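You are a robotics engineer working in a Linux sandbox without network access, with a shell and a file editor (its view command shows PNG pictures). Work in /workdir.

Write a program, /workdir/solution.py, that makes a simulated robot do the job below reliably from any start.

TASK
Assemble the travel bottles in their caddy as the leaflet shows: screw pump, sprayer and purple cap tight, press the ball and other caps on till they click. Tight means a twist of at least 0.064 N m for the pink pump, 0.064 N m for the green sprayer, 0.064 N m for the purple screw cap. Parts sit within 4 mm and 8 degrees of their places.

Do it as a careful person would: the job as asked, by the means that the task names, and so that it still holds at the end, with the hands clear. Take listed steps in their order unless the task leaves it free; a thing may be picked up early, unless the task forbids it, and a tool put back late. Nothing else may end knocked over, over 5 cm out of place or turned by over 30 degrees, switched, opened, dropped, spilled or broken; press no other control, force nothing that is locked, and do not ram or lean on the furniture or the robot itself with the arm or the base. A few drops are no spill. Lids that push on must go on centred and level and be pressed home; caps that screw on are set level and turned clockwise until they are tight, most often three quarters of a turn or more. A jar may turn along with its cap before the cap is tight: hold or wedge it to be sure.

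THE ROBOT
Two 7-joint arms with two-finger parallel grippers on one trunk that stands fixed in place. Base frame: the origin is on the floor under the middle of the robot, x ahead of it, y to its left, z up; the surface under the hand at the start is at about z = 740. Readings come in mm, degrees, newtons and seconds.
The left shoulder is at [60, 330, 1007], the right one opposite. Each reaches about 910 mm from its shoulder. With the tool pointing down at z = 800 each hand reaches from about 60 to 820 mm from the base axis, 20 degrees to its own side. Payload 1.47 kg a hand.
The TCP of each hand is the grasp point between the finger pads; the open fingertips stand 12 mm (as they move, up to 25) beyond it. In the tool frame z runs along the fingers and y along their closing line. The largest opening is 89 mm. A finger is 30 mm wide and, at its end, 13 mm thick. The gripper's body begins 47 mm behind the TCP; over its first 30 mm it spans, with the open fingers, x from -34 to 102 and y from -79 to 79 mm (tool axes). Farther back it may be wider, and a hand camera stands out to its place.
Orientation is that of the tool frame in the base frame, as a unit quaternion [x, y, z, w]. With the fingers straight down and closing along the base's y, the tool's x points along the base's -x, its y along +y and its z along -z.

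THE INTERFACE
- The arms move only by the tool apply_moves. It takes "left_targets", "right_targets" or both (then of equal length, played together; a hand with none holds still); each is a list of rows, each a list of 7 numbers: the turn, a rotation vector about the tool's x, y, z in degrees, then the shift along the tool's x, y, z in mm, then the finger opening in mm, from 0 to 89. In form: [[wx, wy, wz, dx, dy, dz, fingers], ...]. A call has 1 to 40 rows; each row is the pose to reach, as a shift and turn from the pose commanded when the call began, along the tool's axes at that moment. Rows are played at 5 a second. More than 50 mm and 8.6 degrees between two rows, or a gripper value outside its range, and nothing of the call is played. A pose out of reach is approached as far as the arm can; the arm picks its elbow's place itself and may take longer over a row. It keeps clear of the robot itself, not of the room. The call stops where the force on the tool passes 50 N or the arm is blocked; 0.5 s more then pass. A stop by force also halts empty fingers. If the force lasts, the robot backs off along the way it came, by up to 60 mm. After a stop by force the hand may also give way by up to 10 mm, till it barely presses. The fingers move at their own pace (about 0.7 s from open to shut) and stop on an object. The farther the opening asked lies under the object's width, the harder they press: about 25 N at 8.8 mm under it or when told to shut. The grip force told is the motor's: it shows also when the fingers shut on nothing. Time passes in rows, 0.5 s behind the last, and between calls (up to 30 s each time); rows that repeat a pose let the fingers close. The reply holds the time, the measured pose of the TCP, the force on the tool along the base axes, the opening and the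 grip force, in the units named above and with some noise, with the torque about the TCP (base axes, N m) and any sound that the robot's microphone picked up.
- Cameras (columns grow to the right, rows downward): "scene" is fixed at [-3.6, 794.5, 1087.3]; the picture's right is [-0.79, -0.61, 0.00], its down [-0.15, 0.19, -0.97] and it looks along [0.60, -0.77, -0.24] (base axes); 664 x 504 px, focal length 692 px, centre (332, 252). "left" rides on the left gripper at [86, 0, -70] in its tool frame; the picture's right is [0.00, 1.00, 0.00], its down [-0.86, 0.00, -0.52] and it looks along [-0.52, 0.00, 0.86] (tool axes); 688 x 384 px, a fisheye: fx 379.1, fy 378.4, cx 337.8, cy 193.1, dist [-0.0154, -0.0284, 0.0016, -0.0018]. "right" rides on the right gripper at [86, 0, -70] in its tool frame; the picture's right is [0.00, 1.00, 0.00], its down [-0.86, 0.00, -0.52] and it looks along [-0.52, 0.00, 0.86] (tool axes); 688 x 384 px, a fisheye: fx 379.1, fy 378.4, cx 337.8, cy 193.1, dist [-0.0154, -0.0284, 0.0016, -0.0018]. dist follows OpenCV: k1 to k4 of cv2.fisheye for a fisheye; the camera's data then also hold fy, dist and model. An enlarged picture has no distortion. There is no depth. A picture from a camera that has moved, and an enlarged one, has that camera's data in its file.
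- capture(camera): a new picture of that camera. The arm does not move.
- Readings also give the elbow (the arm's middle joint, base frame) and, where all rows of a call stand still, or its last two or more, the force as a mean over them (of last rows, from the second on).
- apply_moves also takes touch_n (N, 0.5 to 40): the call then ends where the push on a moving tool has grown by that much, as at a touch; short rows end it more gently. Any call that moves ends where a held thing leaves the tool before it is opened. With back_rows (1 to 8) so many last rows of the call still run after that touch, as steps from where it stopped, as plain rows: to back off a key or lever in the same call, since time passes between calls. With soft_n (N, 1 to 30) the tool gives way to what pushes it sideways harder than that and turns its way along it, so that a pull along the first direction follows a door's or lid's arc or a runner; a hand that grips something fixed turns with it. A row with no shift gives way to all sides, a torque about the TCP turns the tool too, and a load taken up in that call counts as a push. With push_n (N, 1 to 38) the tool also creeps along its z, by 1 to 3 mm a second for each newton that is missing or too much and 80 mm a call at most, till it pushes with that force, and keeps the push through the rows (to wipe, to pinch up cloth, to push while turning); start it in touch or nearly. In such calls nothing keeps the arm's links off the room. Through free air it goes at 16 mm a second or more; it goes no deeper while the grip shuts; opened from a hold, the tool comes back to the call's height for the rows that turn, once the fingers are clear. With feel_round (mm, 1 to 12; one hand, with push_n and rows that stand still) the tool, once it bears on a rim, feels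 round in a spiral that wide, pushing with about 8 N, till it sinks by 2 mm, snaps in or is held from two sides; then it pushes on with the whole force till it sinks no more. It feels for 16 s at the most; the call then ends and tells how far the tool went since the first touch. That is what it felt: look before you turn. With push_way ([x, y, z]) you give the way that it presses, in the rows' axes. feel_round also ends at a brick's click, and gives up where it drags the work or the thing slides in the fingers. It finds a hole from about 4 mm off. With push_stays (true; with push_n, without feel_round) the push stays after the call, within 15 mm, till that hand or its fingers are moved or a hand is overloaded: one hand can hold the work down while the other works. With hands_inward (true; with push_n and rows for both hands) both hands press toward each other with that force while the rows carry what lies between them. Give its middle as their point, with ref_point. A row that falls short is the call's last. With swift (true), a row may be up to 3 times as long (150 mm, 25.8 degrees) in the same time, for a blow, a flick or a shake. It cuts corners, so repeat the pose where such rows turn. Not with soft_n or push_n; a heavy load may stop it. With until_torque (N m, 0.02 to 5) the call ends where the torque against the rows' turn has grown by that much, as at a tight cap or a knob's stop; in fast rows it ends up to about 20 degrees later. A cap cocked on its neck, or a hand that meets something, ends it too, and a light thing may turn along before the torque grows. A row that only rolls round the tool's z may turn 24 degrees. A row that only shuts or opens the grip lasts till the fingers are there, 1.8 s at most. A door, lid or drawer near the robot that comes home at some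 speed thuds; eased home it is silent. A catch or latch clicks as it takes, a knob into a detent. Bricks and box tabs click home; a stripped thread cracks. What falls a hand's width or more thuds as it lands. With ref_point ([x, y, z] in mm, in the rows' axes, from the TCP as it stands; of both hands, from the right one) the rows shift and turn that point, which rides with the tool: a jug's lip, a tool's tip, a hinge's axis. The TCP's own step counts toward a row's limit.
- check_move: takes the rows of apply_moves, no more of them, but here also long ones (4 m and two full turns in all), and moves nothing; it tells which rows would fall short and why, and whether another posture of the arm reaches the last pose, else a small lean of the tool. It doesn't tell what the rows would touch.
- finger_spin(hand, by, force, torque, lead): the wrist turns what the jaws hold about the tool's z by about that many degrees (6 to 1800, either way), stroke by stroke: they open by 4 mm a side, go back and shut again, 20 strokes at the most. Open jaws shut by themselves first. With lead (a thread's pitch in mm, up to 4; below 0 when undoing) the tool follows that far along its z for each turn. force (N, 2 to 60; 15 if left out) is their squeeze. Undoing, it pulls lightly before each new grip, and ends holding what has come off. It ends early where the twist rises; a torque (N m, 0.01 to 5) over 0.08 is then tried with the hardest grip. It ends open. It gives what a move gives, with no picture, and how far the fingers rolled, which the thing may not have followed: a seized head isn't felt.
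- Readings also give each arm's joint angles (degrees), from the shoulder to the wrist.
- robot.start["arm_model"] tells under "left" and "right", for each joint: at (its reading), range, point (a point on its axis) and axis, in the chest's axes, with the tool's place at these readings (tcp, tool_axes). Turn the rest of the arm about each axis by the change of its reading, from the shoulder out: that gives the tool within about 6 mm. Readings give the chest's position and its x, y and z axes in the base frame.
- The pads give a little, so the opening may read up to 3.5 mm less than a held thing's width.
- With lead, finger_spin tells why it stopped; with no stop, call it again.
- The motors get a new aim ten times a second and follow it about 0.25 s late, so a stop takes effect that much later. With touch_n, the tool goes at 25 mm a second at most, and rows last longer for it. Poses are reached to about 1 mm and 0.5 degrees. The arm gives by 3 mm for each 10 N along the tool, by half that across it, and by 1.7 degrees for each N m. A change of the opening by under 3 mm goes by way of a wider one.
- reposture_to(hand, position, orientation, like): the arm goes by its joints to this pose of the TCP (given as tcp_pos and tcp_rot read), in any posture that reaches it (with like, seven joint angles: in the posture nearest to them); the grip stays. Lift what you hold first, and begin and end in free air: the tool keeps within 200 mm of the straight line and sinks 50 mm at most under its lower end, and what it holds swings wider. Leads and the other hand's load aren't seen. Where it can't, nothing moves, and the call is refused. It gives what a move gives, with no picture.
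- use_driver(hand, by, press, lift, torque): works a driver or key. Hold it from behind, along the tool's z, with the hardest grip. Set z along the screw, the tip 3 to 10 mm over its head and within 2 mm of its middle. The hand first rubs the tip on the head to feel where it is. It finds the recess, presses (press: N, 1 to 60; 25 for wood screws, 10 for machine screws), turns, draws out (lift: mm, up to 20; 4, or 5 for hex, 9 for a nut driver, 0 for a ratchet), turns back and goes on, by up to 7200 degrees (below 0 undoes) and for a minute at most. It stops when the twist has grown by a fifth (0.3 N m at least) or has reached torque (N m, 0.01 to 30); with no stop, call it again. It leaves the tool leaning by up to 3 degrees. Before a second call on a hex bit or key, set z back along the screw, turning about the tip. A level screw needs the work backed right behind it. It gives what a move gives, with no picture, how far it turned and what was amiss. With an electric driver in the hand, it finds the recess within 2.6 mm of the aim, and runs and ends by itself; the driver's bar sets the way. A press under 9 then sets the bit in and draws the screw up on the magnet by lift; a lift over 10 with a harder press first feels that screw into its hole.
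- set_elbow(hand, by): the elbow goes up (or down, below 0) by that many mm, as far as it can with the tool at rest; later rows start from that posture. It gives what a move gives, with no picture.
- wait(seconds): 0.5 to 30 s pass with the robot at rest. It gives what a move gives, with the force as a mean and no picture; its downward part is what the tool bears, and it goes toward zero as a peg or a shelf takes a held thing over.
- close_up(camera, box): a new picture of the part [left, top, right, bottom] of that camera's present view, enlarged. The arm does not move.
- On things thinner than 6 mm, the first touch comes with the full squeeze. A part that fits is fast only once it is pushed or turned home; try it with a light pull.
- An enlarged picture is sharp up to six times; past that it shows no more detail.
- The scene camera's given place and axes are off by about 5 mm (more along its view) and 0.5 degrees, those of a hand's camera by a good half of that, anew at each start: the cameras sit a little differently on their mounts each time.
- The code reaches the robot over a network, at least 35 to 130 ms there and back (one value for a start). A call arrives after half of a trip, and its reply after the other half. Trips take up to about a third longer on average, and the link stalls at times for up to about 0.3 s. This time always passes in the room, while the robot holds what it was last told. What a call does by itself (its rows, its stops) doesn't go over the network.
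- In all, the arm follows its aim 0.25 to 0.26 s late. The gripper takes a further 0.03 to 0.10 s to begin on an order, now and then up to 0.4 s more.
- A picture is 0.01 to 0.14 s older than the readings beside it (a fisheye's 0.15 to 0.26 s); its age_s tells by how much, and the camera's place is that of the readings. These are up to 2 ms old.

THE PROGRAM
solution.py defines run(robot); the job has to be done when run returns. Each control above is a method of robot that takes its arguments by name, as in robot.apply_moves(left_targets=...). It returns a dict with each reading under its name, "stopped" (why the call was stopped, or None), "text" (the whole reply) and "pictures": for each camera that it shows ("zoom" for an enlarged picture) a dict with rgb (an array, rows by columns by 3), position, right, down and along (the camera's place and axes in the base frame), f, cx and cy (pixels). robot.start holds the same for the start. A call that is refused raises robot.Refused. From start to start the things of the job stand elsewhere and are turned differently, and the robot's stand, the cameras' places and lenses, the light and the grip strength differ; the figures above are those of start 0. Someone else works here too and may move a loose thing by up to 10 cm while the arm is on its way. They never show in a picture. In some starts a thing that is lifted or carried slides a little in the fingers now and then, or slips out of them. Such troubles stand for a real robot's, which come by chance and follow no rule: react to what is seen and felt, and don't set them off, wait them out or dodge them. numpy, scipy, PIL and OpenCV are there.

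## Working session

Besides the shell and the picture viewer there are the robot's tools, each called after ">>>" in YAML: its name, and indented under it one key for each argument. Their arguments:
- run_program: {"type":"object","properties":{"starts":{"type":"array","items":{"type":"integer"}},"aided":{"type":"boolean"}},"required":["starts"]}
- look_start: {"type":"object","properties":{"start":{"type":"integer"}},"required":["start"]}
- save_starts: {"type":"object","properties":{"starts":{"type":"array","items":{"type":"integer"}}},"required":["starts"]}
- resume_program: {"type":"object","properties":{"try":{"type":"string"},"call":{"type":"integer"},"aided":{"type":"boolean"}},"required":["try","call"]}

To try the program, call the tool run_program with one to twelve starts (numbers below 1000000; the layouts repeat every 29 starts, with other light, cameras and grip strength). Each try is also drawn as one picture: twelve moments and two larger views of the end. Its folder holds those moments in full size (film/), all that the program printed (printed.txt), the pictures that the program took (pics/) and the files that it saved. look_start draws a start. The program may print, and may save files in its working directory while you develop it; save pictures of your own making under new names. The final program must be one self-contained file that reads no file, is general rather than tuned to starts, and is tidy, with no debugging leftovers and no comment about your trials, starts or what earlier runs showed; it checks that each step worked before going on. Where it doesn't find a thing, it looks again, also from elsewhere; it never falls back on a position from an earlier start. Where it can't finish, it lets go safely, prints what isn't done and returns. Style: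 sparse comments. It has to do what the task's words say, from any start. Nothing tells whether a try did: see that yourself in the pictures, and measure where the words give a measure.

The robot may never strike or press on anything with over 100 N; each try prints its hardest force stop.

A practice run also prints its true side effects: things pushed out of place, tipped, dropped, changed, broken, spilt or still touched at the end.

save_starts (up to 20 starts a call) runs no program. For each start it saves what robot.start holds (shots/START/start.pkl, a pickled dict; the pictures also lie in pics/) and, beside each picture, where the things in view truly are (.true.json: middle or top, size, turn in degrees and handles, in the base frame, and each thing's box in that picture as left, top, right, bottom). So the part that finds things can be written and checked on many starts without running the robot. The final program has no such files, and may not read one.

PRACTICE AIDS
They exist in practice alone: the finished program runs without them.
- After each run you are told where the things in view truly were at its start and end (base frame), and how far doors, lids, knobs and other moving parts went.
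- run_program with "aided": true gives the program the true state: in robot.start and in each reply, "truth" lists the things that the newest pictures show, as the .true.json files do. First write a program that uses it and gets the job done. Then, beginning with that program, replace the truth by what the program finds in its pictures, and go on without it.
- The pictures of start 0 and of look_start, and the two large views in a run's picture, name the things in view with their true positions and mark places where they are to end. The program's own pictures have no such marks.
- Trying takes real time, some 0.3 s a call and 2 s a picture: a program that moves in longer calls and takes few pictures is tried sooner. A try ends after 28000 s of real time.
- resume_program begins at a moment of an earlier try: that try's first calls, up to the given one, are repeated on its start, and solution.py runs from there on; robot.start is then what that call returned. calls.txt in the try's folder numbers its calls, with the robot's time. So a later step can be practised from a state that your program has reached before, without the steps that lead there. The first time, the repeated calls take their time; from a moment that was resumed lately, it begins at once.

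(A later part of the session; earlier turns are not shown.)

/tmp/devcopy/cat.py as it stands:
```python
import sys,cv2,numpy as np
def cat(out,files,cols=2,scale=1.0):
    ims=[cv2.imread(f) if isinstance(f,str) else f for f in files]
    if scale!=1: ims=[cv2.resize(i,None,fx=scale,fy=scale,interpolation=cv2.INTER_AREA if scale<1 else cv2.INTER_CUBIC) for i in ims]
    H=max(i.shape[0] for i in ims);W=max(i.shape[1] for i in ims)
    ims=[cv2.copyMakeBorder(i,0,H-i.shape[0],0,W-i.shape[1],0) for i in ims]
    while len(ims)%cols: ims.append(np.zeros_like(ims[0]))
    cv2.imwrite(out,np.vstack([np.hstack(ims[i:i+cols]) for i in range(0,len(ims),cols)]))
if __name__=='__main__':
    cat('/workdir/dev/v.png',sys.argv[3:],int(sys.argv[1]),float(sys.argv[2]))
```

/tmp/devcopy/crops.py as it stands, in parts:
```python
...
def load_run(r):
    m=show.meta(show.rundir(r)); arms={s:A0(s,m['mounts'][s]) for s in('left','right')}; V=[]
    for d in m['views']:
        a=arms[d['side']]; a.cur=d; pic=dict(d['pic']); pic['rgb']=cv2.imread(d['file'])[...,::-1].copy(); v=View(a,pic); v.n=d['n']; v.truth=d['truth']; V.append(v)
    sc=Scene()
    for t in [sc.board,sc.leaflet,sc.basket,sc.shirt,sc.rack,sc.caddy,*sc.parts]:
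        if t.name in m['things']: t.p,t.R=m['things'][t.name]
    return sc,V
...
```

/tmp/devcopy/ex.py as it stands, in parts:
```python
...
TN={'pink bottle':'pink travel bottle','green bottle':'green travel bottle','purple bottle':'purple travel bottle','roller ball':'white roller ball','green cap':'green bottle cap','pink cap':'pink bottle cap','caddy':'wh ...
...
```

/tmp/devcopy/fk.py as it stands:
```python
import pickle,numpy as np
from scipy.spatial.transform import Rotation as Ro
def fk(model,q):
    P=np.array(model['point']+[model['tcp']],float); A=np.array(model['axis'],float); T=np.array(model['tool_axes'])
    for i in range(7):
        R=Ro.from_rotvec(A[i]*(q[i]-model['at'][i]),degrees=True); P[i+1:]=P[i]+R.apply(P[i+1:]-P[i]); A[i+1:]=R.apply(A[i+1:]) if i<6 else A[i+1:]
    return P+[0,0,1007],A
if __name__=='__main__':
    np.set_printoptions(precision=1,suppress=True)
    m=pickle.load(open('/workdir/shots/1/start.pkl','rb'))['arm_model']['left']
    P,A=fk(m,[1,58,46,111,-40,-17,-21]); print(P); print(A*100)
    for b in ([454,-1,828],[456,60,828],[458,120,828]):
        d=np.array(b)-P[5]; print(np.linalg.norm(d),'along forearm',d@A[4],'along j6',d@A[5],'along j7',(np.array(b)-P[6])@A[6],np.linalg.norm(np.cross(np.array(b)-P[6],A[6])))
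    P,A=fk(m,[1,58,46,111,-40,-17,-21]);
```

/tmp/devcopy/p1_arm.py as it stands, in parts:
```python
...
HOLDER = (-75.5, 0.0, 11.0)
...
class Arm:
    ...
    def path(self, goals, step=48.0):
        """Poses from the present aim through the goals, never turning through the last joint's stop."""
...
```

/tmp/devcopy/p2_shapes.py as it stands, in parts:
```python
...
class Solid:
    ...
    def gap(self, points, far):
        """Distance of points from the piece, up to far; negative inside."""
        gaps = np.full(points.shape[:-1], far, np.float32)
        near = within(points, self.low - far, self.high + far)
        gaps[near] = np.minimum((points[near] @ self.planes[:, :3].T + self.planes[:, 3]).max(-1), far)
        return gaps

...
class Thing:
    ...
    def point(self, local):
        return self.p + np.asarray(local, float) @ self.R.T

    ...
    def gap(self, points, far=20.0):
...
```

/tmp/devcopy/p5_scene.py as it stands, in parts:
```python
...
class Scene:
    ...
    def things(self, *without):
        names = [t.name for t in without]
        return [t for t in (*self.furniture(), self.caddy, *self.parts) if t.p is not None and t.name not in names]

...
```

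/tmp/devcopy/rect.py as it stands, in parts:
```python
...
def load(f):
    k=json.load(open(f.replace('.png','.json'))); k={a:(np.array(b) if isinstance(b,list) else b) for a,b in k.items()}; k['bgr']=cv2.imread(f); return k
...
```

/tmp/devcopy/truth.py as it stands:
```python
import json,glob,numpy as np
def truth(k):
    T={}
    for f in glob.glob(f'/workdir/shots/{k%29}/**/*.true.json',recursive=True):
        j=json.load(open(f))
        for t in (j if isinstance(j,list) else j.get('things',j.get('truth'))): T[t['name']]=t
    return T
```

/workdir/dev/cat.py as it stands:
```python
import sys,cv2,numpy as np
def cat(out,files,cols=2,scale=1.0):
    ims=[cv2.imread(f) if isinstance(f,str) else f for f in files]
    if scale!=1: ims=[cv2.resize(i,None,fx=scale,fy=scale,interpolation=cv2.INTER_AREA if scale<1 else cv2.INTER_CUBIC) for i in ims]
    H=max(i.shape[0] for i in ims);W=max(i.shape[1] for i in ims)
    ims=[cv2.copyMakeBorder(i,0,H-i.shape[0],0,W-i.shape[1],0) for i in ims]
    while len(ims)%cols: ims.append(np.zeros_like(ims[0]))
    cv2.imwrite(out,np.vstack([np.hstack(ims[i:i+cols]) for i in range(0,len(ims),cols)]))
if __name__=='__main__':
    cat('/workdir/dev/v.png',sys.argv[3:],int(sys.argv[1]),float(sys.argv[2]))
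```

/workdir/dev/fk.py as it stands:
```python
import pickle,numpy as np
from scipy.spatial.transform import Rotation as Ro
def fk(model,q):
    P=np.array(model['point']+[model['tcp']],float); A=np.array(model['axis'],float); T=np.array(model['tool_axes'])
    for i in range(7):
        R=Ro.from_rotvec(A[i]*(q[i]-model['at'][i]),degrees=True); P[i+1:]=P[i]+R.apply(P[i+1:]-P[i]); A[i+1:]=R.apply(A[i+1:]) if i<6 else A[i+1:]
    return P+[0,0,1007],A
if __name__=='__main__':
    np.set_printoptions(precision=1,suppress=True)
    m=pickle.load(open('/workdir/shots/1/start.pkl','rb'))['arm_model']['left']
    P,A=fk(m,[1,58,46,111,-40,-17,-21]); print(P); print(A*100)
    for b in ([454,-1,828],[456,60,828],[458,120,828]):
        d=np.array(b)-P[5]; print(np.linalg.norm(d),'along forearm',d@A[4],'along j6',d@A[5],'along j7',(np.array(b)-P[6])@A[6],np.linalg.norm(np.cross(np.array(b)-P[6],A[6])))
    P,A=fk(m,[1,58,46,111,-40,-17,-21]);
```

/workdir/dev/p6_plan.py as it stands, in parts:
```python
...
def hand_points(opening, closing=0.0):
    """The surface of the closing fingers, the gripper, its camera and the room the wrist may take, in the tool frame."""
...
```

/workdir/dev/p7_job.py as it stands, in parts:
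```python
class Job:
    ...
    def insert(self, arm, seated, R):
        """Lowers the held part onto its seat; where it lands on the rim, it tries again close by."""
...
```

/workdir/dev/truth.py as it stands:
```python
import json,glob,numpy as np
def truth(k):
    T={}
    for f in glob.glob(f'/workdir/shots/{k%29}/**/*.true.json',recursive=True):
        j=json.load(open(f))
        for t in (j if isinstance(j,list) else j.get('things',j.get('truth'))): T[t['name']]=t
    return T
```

View /workdir/runs/023_start150/film.png

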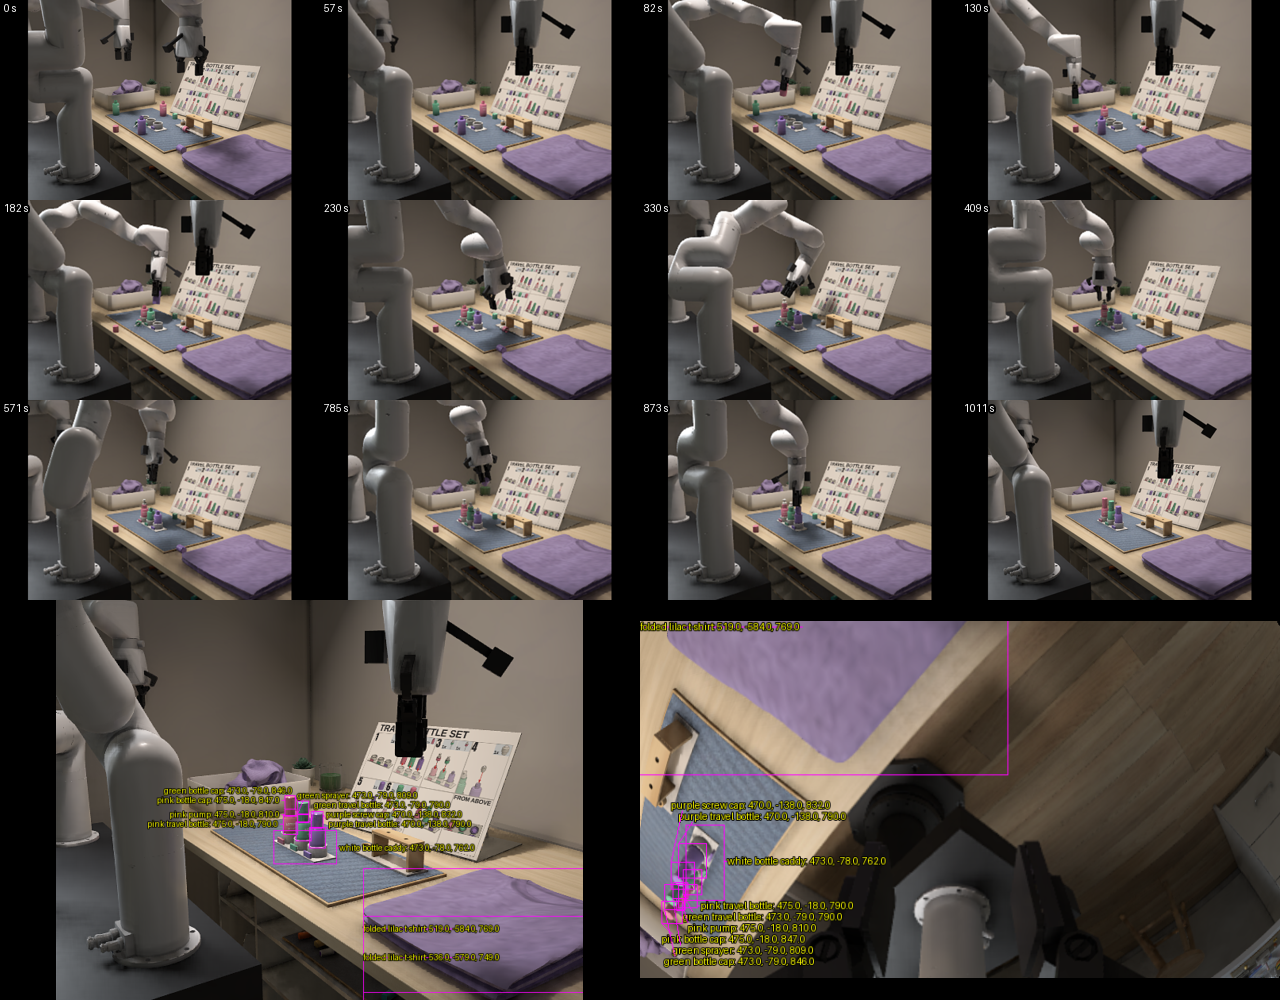

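```bash
cd /workdir/dev; grep -h leant ../runs/017_start59/log.txt | cut -c1-260 | head -3; python3 - <<'E'
from fk import *
np.set_printoptions(precision=0,suppress=True,linewidth=200)
m=pickle.load(open('/workdir/shots/5/start.pkl','rb'))['arm_model']['left']
for q in ([41,-61,-52,120,-45,102,0],[43,-63,-51,121,-47,104,-11],[33,-52,-52,121,-39,96,38],[-69,-24,17,125,7,79,-6],[63,-68,-18,159,-43,71,61]):
    P,A=fk(m,q); print(q, P[3:7].tolist().__class__ and P[3:7].round().tolist())
import json
for k in range(29):
    s=pickle.load(open(f'/workdir/shots/{k}/start.pkl','rb')); print(k,np.array(s['pictures']['scene']['position']),np.array(s['left_elbow']),np.array(s['right_elbow']),np.array(s['chest position']))
E
ls ../runs/023_start150/pics | head -5; python3 -c "
import cv2,sys
sys.path.insert(0,'.')
from cat import cat
cat('v.png',[cv2.imread(f'/workdir/shots/{k}/pics/000_scene.png') for k in (5,1,0,4)],2,1)"
```

```text
    #152 l 2 {'touch_n': 4.0} t209 [ 477.5 -200.6  826.3] F [ 0.2 -0.6 -0.3] Tz 0.0 w 34.3 g 0.1 j [  1  58  46 111 -40 -17 -21] ['the left forearm leant on something, up to 57 N', 'hardest press of base, trunk or arm so far: 56 N', 'stops so far: 1', 'stopped
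[41, -61, -52, 120, -45, 102, 0] [[-94.0, 519.0, 1177.0], [223.0, 593.0, 1307.0], [223.0, 593.0, 1307.0], [301.0, 598.0, 1212.0]]
[43, -63, -51, 121, -47, 104, -11] [[-92.0, 528.0, 1170.0], [226.0, 585.0, 1307.0], [226.0, 585.0, 1307.0], [302.0, 589.0, 1210.0]]
[33, -52, -52, 121, -39, 96, 38] [[-94.0, 480.0, 1213.0], [227.0, 584.0, 1307.0], [227.0, 584.0, 1307.0], [302.0, 597.0, 1210.0]]
[-69, -24, 17, 125, 7, 79, -6] [[48.0, 256.0, 1295.0], [258.0, 538.0, 1300.0], [258.0, 538.0, 1300.0], [301.0, 599.0, 1202.0]]
[63, -68, -18, 159, -43, 71, 61] [[-40.0, 563.0, 1163.0], [168.0, 287.0, 1226.0], [168.0, 287.0, 1226.0], [248.0, 219.0, 1162.0]]
0 [  -4.  794. 1087.] [  74.  512. 1241.] [  80. -322. 1303.] [   0.   -0. 1007.]
1 [  72. -683. 1064.] [  13.  382. 1296.] [  88. -316. 1304.] [  -0.   -0. 1007.]
2 [ -17.   84. 1705.] [  70.  254. 1294.] [ 141. -273. 1290.] [  -0.   -0. 1007.]
3 [-147. -984. 1094.] [  54.  348. 1304.] [  81. -449. 1278.] [   0.    0. 1007.]
4 [ 257. -692. 1204.] [  10.  422. 1287.] [  50. -351. 1305.] [   0.    0. 1007.]
5 [ 172. -824. 1215.] [  51.  343. 1304.] [  72. -465. 1272.] [  -0.    0. 1007.]
6 [ 340. -694. 1236.] [  78.  332. 1304.] [  93. -422. 1288.] [  -0.   -0. 1007.]
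7 [ 115. -739. 1120.] [ 185.  443. 1252.] [  74. -460. 1276.] [   0.   -0. 1007.]
8 [   24. -1065.  1330.] [  50.  353. 1306.] [  65. -476. 1268.] [   0.    0. 1007.]
9 [ 111. -726. 1084.] [  72.  337. 1303.] [ 188. -456. 1242.] [   0.    0. 1007.]
10 [  11. -622. 1241.] [  21.  478. 1258.] [ 114. -293. 1293.] [   0.    0. 1007.]
11 [   9.  796. 1093.] [  32.  430. 1287.] [  51. -339. 1304.] [   0.   -0. 1007.]
12 [ 256. -794. 1172.] [  20.  485. 1254.] [  87. -312. 1303.] [   0.   -0. 1007.]
13 [ 164.  100. 1793.] [  50.  431. 1286.] [  44. -399. 1298.] [   0.   -0. 1007.]
14 [-275. -237. 1259.] [  20.  206. 1277.] [ 124. -288. 1294.] [  -0.   -0. 1007.]
15 [ -64. -848. 1176.] [  46.  363. 1304.] [  71. -470. 1271.] [  -0.   -0. 1007.]
16 [-134. -732. 1123.] [  88.  314. 1306.] [  35. -216. 1281.] [  -0.   -0. 1007.]
17 [ -12. -947. 1357.] [  53.  354. 1303.] [  76. -346. 1304.] [   0.    0. 1007.]
18 [ 247. -774. 1240.] [ 108.  446. 1274.] [  31. -408. 1293.] [  -0.   -0. 1007.]
19 [ 154. -834. 1254.] [  83.  312. 1304.] [  74. -463. 1274.] [  -0.   -0. 1007.]
20 [-106.  782. 1090.] [  24.  228. 1283.] [ 132. -279. 1290.] [   0.    0. 1007.]
21 [ 268. -924. 1139.] [  63.  322. 1305.] [  29. -478. 1263.] [  -0.   -0. 1007.]
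22 [  -3.  781. 1067.] [  37.  478. 1267.] [  90. -309. 1306.] [  -0.   -0. 1007.]
23 [ 183. -647. 1227.] [  10.  464. 1268.] [  65. -326. 1306.] [   0.    0. 1007.]
24 [   5. -780. 1167.] [  62.  342. 1306.] [  75. -455. 1276.] [  -0.   -0. 1007.]
25 [ 245. -723. 1155.] [  64.  341. 1306.] [  88. -428. 1287.] [   0.   -0. 1007.]
26 [ -14. -529. 1172.] [ 179.  495. 1223.] [  76. -352. 1305.] [  -0.    0. 1007.]
27 [ 145. -714. 1242.] [  15.  377. 1299.] [  91. -404. 1296.] [   0.    0. 1007.]
28 [  154. -1022.  1269.] [  61.  518. 1238.] [ 108. -296. 1296.] [  -0.    0. 1007.]
000_left.json
000_left.png
000_right.json
000_right.png
000_scene.json
```

View /workdir/dev/v.png

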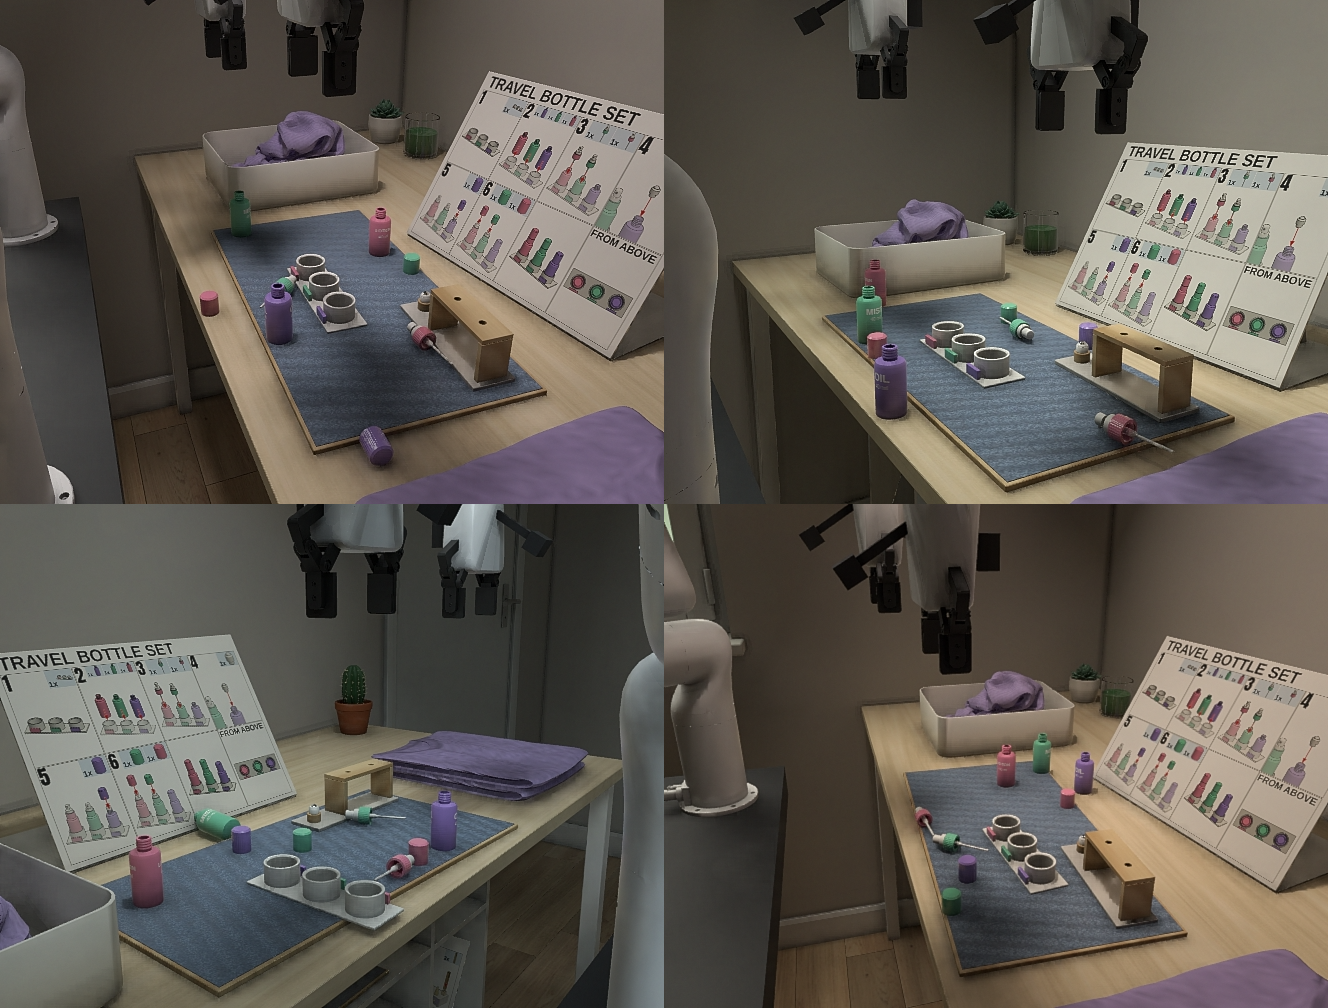

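```bash
cd /workdir/dev; python3 - <<'E'
import pickle,numpy as np
from truth import *
np.set_printoptions(precision=0,suppress=True,linewidth=200)
def hit(k,u,v,z):
    c=pickle.load(open(f'/workdir/shots/{k}/start.pkl','rb'))['pictures']['scene']
    d=np.array(c['right'])*(u-c['cx'])/c['f']+np.array(c['down'])*(v-c['cy'])/c['f']+c['along']; p=np.array(c['position'])
    return p+d*(z-p[2])/d[2]
print(hit(5,125,420,0),hit(5,205,405,0),hit(5,135,155,740),hit(5,400,143,740),truth(5)['blue felt board']['centre'])
print(hit(4,790-664,945-504,0),hit(4,880-664,930-504,0),hit(4,865-664,707-504,740),truth(4)['blue felt board']['centre'])
print(sorted((truth(k)['blue felt board']['centre'][1],truth(k)['blue felt board']['centre'][0],k) for k in range(29) if 'blue felt board' in truth(k)))
E
python3 -c "
import cv2,sys
sys.path.insert(0,'.')
from cat import cat
cat('v.png',[cv2.resize(cv2.imread(f'/workdir/shots/{k}/pics/000_scene.png'),None,fx=.33,fy=.33,interpolation=cv2.INTER_AREA) for k in range(29)],6,1)"
```

```text
[152. 635.   0.] [368. 613.   0.] [281. 643. 740.] [884. 494. 740.] [496.0, -84.0, 744.0]
[ 72. 866.   0.] [344. 856.   0.] [358. 846. 740.] [515.0, 71.0, 744.0]
[(-90.0, 485.0, 21), (-90.0, 585.0, 24), (-84.0, 496.0, 5), (-77.0, 460.0, 15), (-50.0, 437.0, 19), (-40.0, 435.0, 16), (-40.0, 535.0, 7), (-37.0, 595.0, 25), (2.0, 564.0, 8), (10.0, 485.0, 3), (10.0, 485.0, 9), (20.0, 390.0, 13), (27.0, 597.0, 6), (60.0, 385.0, 10), (60.0, 435.0, 18), (60.0, 485.0, 1), (60.0, 535.0, 17), (60.0, 585.0, 28), (64.0, 531.0, 12), (71.0, 396.0, 27), (71.0, 515.0, 4), (78.0, 488.0, 22), (105.0, 546.0, 26), (106.0, 394.0, 23), (110.0, 435.0, 14), (110.0, 535.0, 20), (128.0, 391.0, 2), (142.0, 524.0, 0), (151.0, 513.0, 11)]
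```

View /workdir/dev/v.png

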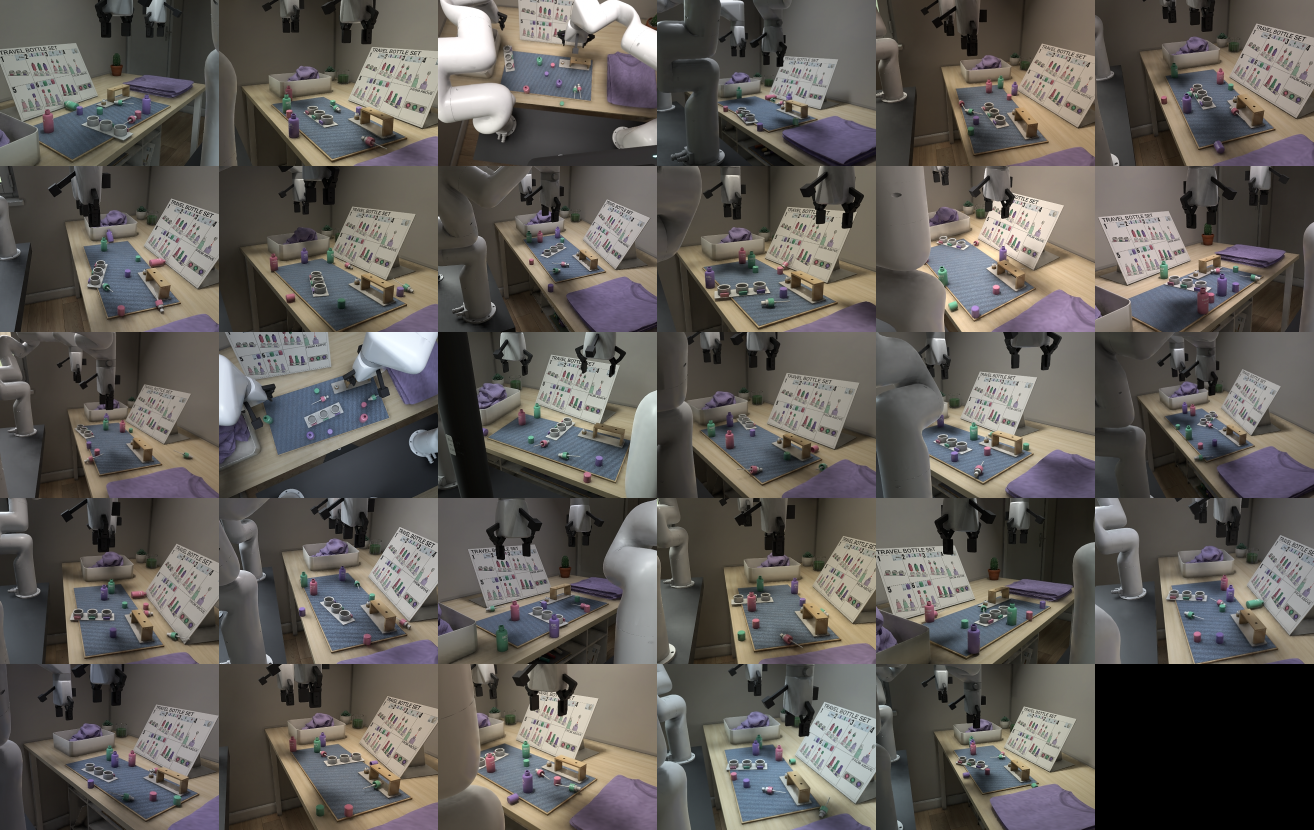

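```bash
cd /workdir/dev; cat > elb.py <<'E'
from fk import *
import glob,re,sys
from truth import truth
np.set_printoptions(precision=0,suppress=True,linewidth=200)
m=pickle.load(open('/workdir/shots/5/start.pkl','rb'))['arm_model']['left']
for d in sorted(sum((glob.glob(f'/workdir/runs/{r}_*') for r in sys.argv[1:]),[])):
    k=int(d.split('start')[1])%29; T=truth(k); b=np.array(T['blue felt board']['centre'])
    rows=[]
    for l in open(d+'/log.txt'):
        g=re.match(r'\s*#(\d+) l .*? j \[([^\]]*)\]',l)
        if g:
            P,A=fk(m,list(map(float,g[2].split()))); c=P[4]-A[4]*((P[4]-P[3])@A[4]); rows.append((max(c[1],P[3][1])-b[1],int(g[1]),c,P[3],P[-1]))
    rows.sort(key=lambda r:-r[0])
    print(d[-12:],b[:2],' | '.join('%.0f #%d c%s tcp%s'%(r[0],r[1],r[2],r[4]) for r in rows[:2]))
E
python3 elb.py 019 020 021 022 023
```

```text
019_start101 [435. 110.] 344 #1 c[  -5.  454. 1346.] tcp[ 302.  168. 1084.] | 311 #16 c[-162.  420. 1256.] tcp[ 337.  261. 1057.]
019_start102 [460. -77.] 464 #1 c[ -64.  381. 1347.] tcp[ 298.  174. 1076.] | 457 #26 c[-135.  380. 1310.] tcp[ 262.  518. 1061.]
019_start105 [435.  60.] 352 #1 c[ -41.  411. 1350.] tcp[ 301.  171. 1079.] | 325 #16 c[-161.  367. 1273.] tcp[ 335.  201. 1060.]
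019_start106 [437. -50.] 529 #26 c[-152.  479. 1264.] tcp[ 260.  518. 1062.] | 506 #1 c[  -1.  456. 1346.] tcp[ 299.  169. 1075.]
019_start112 [595. -37.] 529 #26 c[-155.  492. 1254.] tcp[ 263.  523. 1063.] | 449 #1 c[ -41.  411. 1350.] tcp[ 299.  167. 1079.]
/019_start89 [391. 128.] 312 #1 c[ -21.  440. 1347.] tcp[ 302.  170. 1081.] | 260 #16 c[-230.  384. 1180.] tcp[ 285.  275. 1065.]
/019_start90 [485.  10.] 405 #1 c[ -38.  414. 1350.] tcp[ 298.  173. 1078.] | 382 #16 c[ -72.  374. 1334.] tcp[ 384.  153. 1059.]
/019_start92 [496. -84.] 539 #26 c[-150.  455. 1278.] tcp[ 261.  517. 1057.] | 499 #1 c[ -38.  414. 1350.] tcp[ 301.  171. 1079.]
/019_start93 [597.  27.] 518 #26 c[-148.  545. 1218.] tcp[ 263.  522. 1062.] | 429 #1 c[  -1.  456. 1346.] tcp[ 301.  172. 1075.]
/019_start94 [535. -40.] 480 #26 c[-151.  440. 1283.] tcp[ 260.  518. 1062.] | 455 #1 c[ -38.  414. 1350.] tcp[ 301.  171. 1079.]
/019_start96 [485.  10.] 453 #1 c[  -0.  463. 1343.] tcp[ 301.  173. 1079.] | 449 #26 c[-149.  459. 1277.] tcp[ 261.  521. 1062.]
/019_start99 [531.  64.] 508 #26 c[-139.  572. 1196.] tcp[ 260.  519. 1056.] | 452 #1 c[  66.  516. 1323.] tcp[ 299.  171. 1078.]
020_start116 [524. 142.] 344 #16 c[-117.  486. 1266.] tcp[ 405.  443. 1030.] | 333 #1 c[  11.  475. 1340.] tcp[ 295.  169. 1080.]
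020_start117 [485.  60.] 600 #189 c[ -29.  660. 1043.] tcp[ 314.  362. 1030.] | 553 #204 c[-114.  613. 1163.] tcp[ 257.  521. 1061.]
020_start120 [515.  71.] 595 #162 c[124. 666. 939.] tcp[392. 150. 834.] | 594 #158 c[119. 665. 924.] tcp[390. 151. 806.]
020_start123 [535. -40.] 647 #37 c[ 120.  607. 1206.] tcp[371. 221. 917.] | 602 #16 c[  21.  562. 1269.] tcp[ 417.  256. 1027.]
020_start126 [385.  60.] 512 #206 c[ 261.  560. 1126.] tcp[283.  55. 833.] | 511 #210 c[ 294.  560. 1052.] tcp[277.  55. 778.]
020_start129 [390.  20.] 601 #597 c[  16.  621. 1148.] tcp[283. 240. 885.] | 589 #782 c[   3.  609. 1165.] tcp[279. 236. 881.]
020_start138 [488.  78.] 449 #16 c[-131.  527. 1216.] tcp[ 373.  375. 1031.] | 437 #1 c[  59.  515. 1324.] tcp[ 301.  170. 1082.]
020_start142 [546. 105.] 574 #612 c[  25.  679. 1026.] tcp[ 376.  408. 1034.] | 569 #568 c[  26.  674. 1087.] tcp[ 428.  402. 1032.]
021_start116 [524. 142.] 474 #792 c[ -86.  616. 1154.] tcp[ 407.  444. 1032.] | 449 #782 c[ 217.  591. 1226.] tcp[ 565.  363. 1028.]
021_start117 [485.  60.] 626 #434 c[ -23.  686. 1079.] tcp[ 296.  598. 1061.] | 616 #419 c[ 136.  676. 1026.] tcp[ 417.  361. 1032.]
021_start120 [515.  71.] 593 #177 c[ 116.  664. 1084.] tcp[384. 149. 991.] | 591 #176 c[ 150.  662. 1038.] tcp[386. 147. 841.]
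021_start126 [385.  60.] 612 #887 c[  25.  672. 1026.] tcp[ 314.  359. 1031.] | 610 #723 c[   9.  670. 1031.] tcp[ 313.  361. 1029.]
021_start129 [390.  20.] 398 #1 c[ -43.  417. 1348.] tcp[ 300.  171. 1084.] | 359 #16 c[-250.  379. 1124.] tcp[ 268.  312. 1032.]
022_start150 [496. -84.] 598 #16 c[ -22.  514. 1292.] tcp[ 378.  211. 1037.] | 574 #31 c[-105.  490. 1299.] tcp[ 297.  604. 1062.]
022_start152 [535. -40.] 538 #1 c[  42.  498. 1332.] tcp[ 296.  168. 1077.] | 533 #42 c[-108.  493. 1295.] tcp[ 295.  600. 1057.]
022_start155 [385.  60.] 426 #41 c[-106.  486. 1299.] tcp[ 298.  601. 1061.] | 312 #1 c[ -73.  364. 1347.] tcp[ 301.  169. 1081.]
022_start160 [460. -77.] 516 #16 c[-129.  430. 1275.] tcp[ 341.  216. 1035.] | 467 #1 c[ -59.  385. 1350.] tcp[ 304.  169. 1086.]
022_start170 [595. -37.] 511 #42 c[ -98.  474. 1310.] tcp[ 299.  606. 1063.] | 494 #1 c[  -1.  457. 1346.] tcp[ 305.  171. 1083.]
022_start171 [546. 105.] 340 #16 c[ -83.  445. 1306.] tcp[ 430.  396. 1031.] | 307 #1 c[ -41.  411. 1350.] tcp[ 299.  167. 1079.]
022_start172 [396.  71.] 339 #1 c[ -42.  409. 1350.] tcp[ 301.  172. 1079.] | 300 #6 c[  36.  371. 1373.] tcp[ 435.  290. 1034.]
022_start173 [585.  60.] 526 #63 c[-111.  586. 1215.] tcp[ 298.  600. 1062.] | 456 #1 c[  66.  516. 1323.] tcp[ 302.  168. 1080.]
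023_start116 [524. 142.] 399 #49 c[ 139.  541. 1306.] tcp[ 511.  355. 1027.] | 387 #59 c[-169.  529. 1174.] tcp[ 351.  442. 1026.]
023_start120 [515.  71.] 598 #180 c[ 127.  669. 1052.] tcp[386. 148. 986.] | 597 #179 c[ 137.  668. 1011.] tcp[394. 157. 839.]
023_start129 [390.  20.] 564 #414 c[-108.  584. 1220.] tcp[ 298.  604. 1062.] | 517 #542 c[-116.  537. 1260.] tcp[ 293.  603. 1060.]
023_start150 [496. -84.] 667 #322 c[-106.  583. 1222.] tcp[ 303.  592. 1060.] | 657 #319 c[-110.  573. 1231.] tcp[ 303.  598. 1062.]
023_start160 [460. -77.] 535 #739 c[ 323.  446. 1211.] tcp[367. -11. 833.] | 532 #748 c[ 320.  439. 1217.] tcp[357. -20. 843.]
023_start173 [585.  60.] 478 #201 c[ 104.  538. 1292.] tcp[397. 197. 943.] | 456 #1 c[  66.  516. 1323.] tcp[ 302.  168. 1080.]
```

```bash
cd /workdir; cat > solution.py <<'E'
import numpy as np
def run(robot):
    def show(t,r): print(t,'t',r['time'],r['left_tcp_pos'],'elbow',r['left_elbow'],np.round(r['left_joint angles']),[l for l in r['text'].split('\n') if l and not l.startswith(('left_','right_','chest','time','left j','right j'))])
    r=robot.wait(seconds=0.5); show('start',r)
    show('up',robot.set_elbow(hand='left',by=200))
    show('up',robot.set_elbow(hand='left',by=200))
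    for k in range(3): show('roll',robot.apply_moves(left_targets=[[0,0,23*i,0,0,0,40] for i in range(1,3)]))
    show('up',robot.set_elbow(hand='left',by=200))
    for k in range(5): show('roll-',robot.apply_moves(left_targets=[[0,0,-23*i,0,0,0,40] for i in range(1,3)]))
    show('up',robot.set_elbow(hand='left',by=200))
E
sed -n 316,320p runs/023_start150/calls.txt | cut -c1-150
```

```text
316 441.6 s check_move
317 441.6 s check_move
318 441.8 s check_move
319 443.1 s apply_moves
320 444.1 s apply_moves
```

>>> resume_program:
  try: "023_start150"
  call: 200
  aided: true

```text
start 150: the program ran to its end; ended at 290 s after 13 calls; force stops 0; side effects: none; picture: runs/024_start150/film.png
truly, at the start (base frame, mm): white bottle caddy middle [466.0, -82.0, 762.0], turned -92.0 degrees; pink travel bottle middle [599.0, 13.0, 786.0], turned -96.0 degrees; green travel bottle middle [412.0, 165.0, 786.0], turned 141.0 degrees; purple travel bottle middle [376.0, -158.0, 786.0], turned 163.0 degrees; pink pump middle [537.0, -257.0, 761.0], turned -176.0 degrees; pink bottle cap middle [310.0, -52.0, 754.0], turned 91.0 degrees; green sprayer middle [402.0, -69.0, 761.0], turned 131.0 degrees; green bottle cap middle [617.0, -61.0, 761.0], turned 11.0 degrees; white roller ball middle [578.0, -172.0, 769.0], turned -92.0 degrees; purple screw cap middle [405.0, -381.0, 752.0], turned 177.0 degrees; wooden pump rack middle [576.0, -247.0, 780.0], turned -92.0 degrees; folded lilac t-shirt middle [519.0, -584.0, 769.0], turned -89.0 degrees; folded lilac t-shirt middle [536.0, -579.0, 749.0], turned -91.0 degrees; blue felt board middle [496.0, -84.0, 744.0], turned -92.0 degrees; lilac t-shirt middle [597.0, 398.0, 788.0]; white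 washing basket middle [575.0, 390.0, 785.0], turned -180.0 degrees
truly, at the end (base frame, mm): white bottle caddy middle [466.0, -84.0, 762.0], turned -92.0 degrees; pink travel bottle middle [468.0, -24.0, 790.0], turned -107.0 degrees; green travel bottle middle [466.0, -84.0, 790.0], turned 122.0 degrees; purple travel bottle middle [463.0, -144.0, 790.0], turned 165.0 degrees; pink pump middle [535.0, -257.0, 760.0], turned -176.0 degrees; pink bottle cap middle [310.0, -52.0, 754.0], turned 91.0 degrees; green sprayer middle [405.0, -71.0, 762.0], turned 130.0 degrees; green bottle cap middle [617.0, -61.0, 761.0], turned 11.0 degrees; white roller ball middle [578.0, -172.0, 769.0], turned -92.0 degrees; purple screw cap middle [405.0, -381.0, 752.0], turned 177.0 degrees; blue felt board middle [496.0, -84.0, 744.0], turned -92.0 degrees; white washing basket middle [575.0, 390.0, 785.0], turned -180.0 degrees; lilac t-shirt middle [597.0, 398.0, 788.0]; travel bottle leaflet middle [804.0, -125.0, 873.0], turned -82.0 degrees; wooden pump rack middle [576.0, -247.0, 780.0], turned -92.0 degrees
start t 276.6 [301.5, 600.4, 1075.5] elbow [-89.2, 488.0, 1212.6] [ 35. -53. -52. 118. -40.  99.  39.] []
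up t 278.3 [301.7, 600.4, 1075.9] elbow [-20.1, 322.3, 1293.8] [-20. -25. -22. 121.  -9.  82.   9.] ['left hand out of reach, approached as far as the arm can: row 1']
up t 279.2 [301.3, 600.5, 1075.7] elbow [-20.3, 323.6, 1293.7] [-20. -25. -22. 121. -10.  82.   9.] ['left hand out of reach, approached as far as the arm can: row 1']
roll t 280.2 [301.6, 600.3, 1075.7] elbow [-36.4, 338.1, 1287.4] [-11. -27. -29. 121. -13.  83. -34.] []
roll t 281.3 [301.0, 599.6, 1076.2] elbow [-48.9, 354.6, 1281.7] [ -2. -30. -35. 121. -17.  84. -75.] []
roll t 282.3 [301.2, 599.2, 1076.1] elbow [-64.3, 389.3, 1272.6] [   9.  -34.  -42.  120.  -22.   86. -116.] []
up t 283.9 [301.3, 599.3, 1075.9] elbow [8.9, 288.7, 1298.5] [ -43.  -23.   -4.  121.   -2.   81. -136.] ['left hand out of reach, approached as far as the arm can: row 1']
roll- t 284.9 [300.9, 599.7, 1075.7] elbow [19.6, 280.6, 1296.8] [-49. -23.   1. 122.   0.  81. -92.] []
roll- t 285.9 [300.8, 600.0, 1076.5] elbow [30.0, 269.8, 1297.0] [-58. -23.   8. 121.   3.  82. -49.] []
roll- t 286.9 [301.2, 599.5, 1075.2] elbow [43.4, 263.2, 1295.0] [-66. -24.  14. 121.   6.  82.  -5.] []
roll- t 287.9 [305.9, 594.2, 1076.3] elbow [59.5, 245.8, 1292.1] [-74. -26.  22. 122.   8.  82.  38.] []
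roll- t 288.9 [301.2, 599.3, 1076.1] elbow [78.3, 240.3, 1291.6] [-84. -26.  28. 121.  12.  83.  80.] []
up t 290.0 [301.1, 599.5, 1075.7] elbow [48.5, 257.9, 1296.3] [-69. -24.  17. 121.   7.  82.  85.] ['left hand out of reach, approached as far as the arm can: row 1']
```

```bash
cd /workdir/dev; cat > t1.py <<'E'
exec(open('crops.py').read().split("if __name__")[0])
sc,V=load_run('129'); v=[v for v in V if v.n==171][0]
T=truth(129)
for part in sc.parts:
    t=T[TN.get(part.name,part.name)]
    if part.kind=='cap': part.p=np.array([*t['centre'][:2],748.]); part.R=np.eye(3)
    elif part.kind=='ball': part.p=sc.rack.point(HOLDER)
    elif part.kind=='pump': part.p=None
pts=hand_points(35); p=np.array([441.3,0.7,784.1]); W=p+pts@v.R.T
for t in sc.things():
    g=t.gap(W,20); print(t.name,g.min().round(1),pts[g.argmin()])
print(sc.rack.p,(sc.rack.point([[-30,-20,64],[-30,20,64]])-p)@v.R, (sc.parts[-2].point([0,0,26])-p)@v.R)
E
python3 t1.py; python3 - <<'E'
import cv2,sys
sys.path.insert(0,'/workdir/dev')
from cat import cat
a=cv2.imread('/workdir/shots/5/pics/000_scene.png'); import glob
fs=sorted(glob.glob('/workdir/runs/023_start150/film/*'))
print(fs)
cat('/workdir/dev/v.png',[cv2.resize(cv2.imread(f)[0:330,150:560],None,fx=1.6,fy=1.6,interpolation=cv2.INTER_CUBIC) for f in (fs[1],fs[11],fs[6],fs[10])],2,1)
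E
```

```text
leaflet 20.0 [-15.    17.5   24.34]
basket 20.0 [-15.    17.5   24.34]
shirt 20.0 [-15.    17.5   24.34]
rack 5.1 [-55. -10. -99.]
caddy 2.8 [-15.   -44.34  -9.41]
pink bottle 20.0 [-15.    17.5   24.34]
green bottle 16.6 [ 15.   -33.27  17.59]
purple bottle -1.7 [  7.5  -52.64 -29.66]
roller ball 18.2 [-34.  30. -47.]
purple screw cap 20.0 [-15.    17.5   24.34]
green cap 1.6 [ 0.   33.27 17.59]
pink cap 20.0 [-15.    17.5   24.34]
[ 460.25 -148.03  748.05] [[ -54.74   -6.19 -106.91]
 [ -58.97   33.27 -111.91]] [ 4.83 46.14 21.1 ]
['/workdir/runs/023_start150/film/00_0s.png', '/workdir/runs/023_start150/film/01_57s.png', '/workdir/runs/023_start150/film/02_82s.png', '/workdir/runs/023_start150/film/03_130s.png', '/workdir/runs/023_start150/film/04_182s.png', '/workdir/runs/023_start150/film/05_230s.png', '/workdir/runs/023_start150/film/06_330s.png', '/workdir/runs/023_start150/film/07_409s.png', '/workdir/runs/023_start150/film/08_571s.png', '/workdir/runs/023_start150/film/09_785s.png', '/workdir/runs/023_start150/film/10_873s.png', '/workdir/runs/023_start150/film/11_1011s.png']
```

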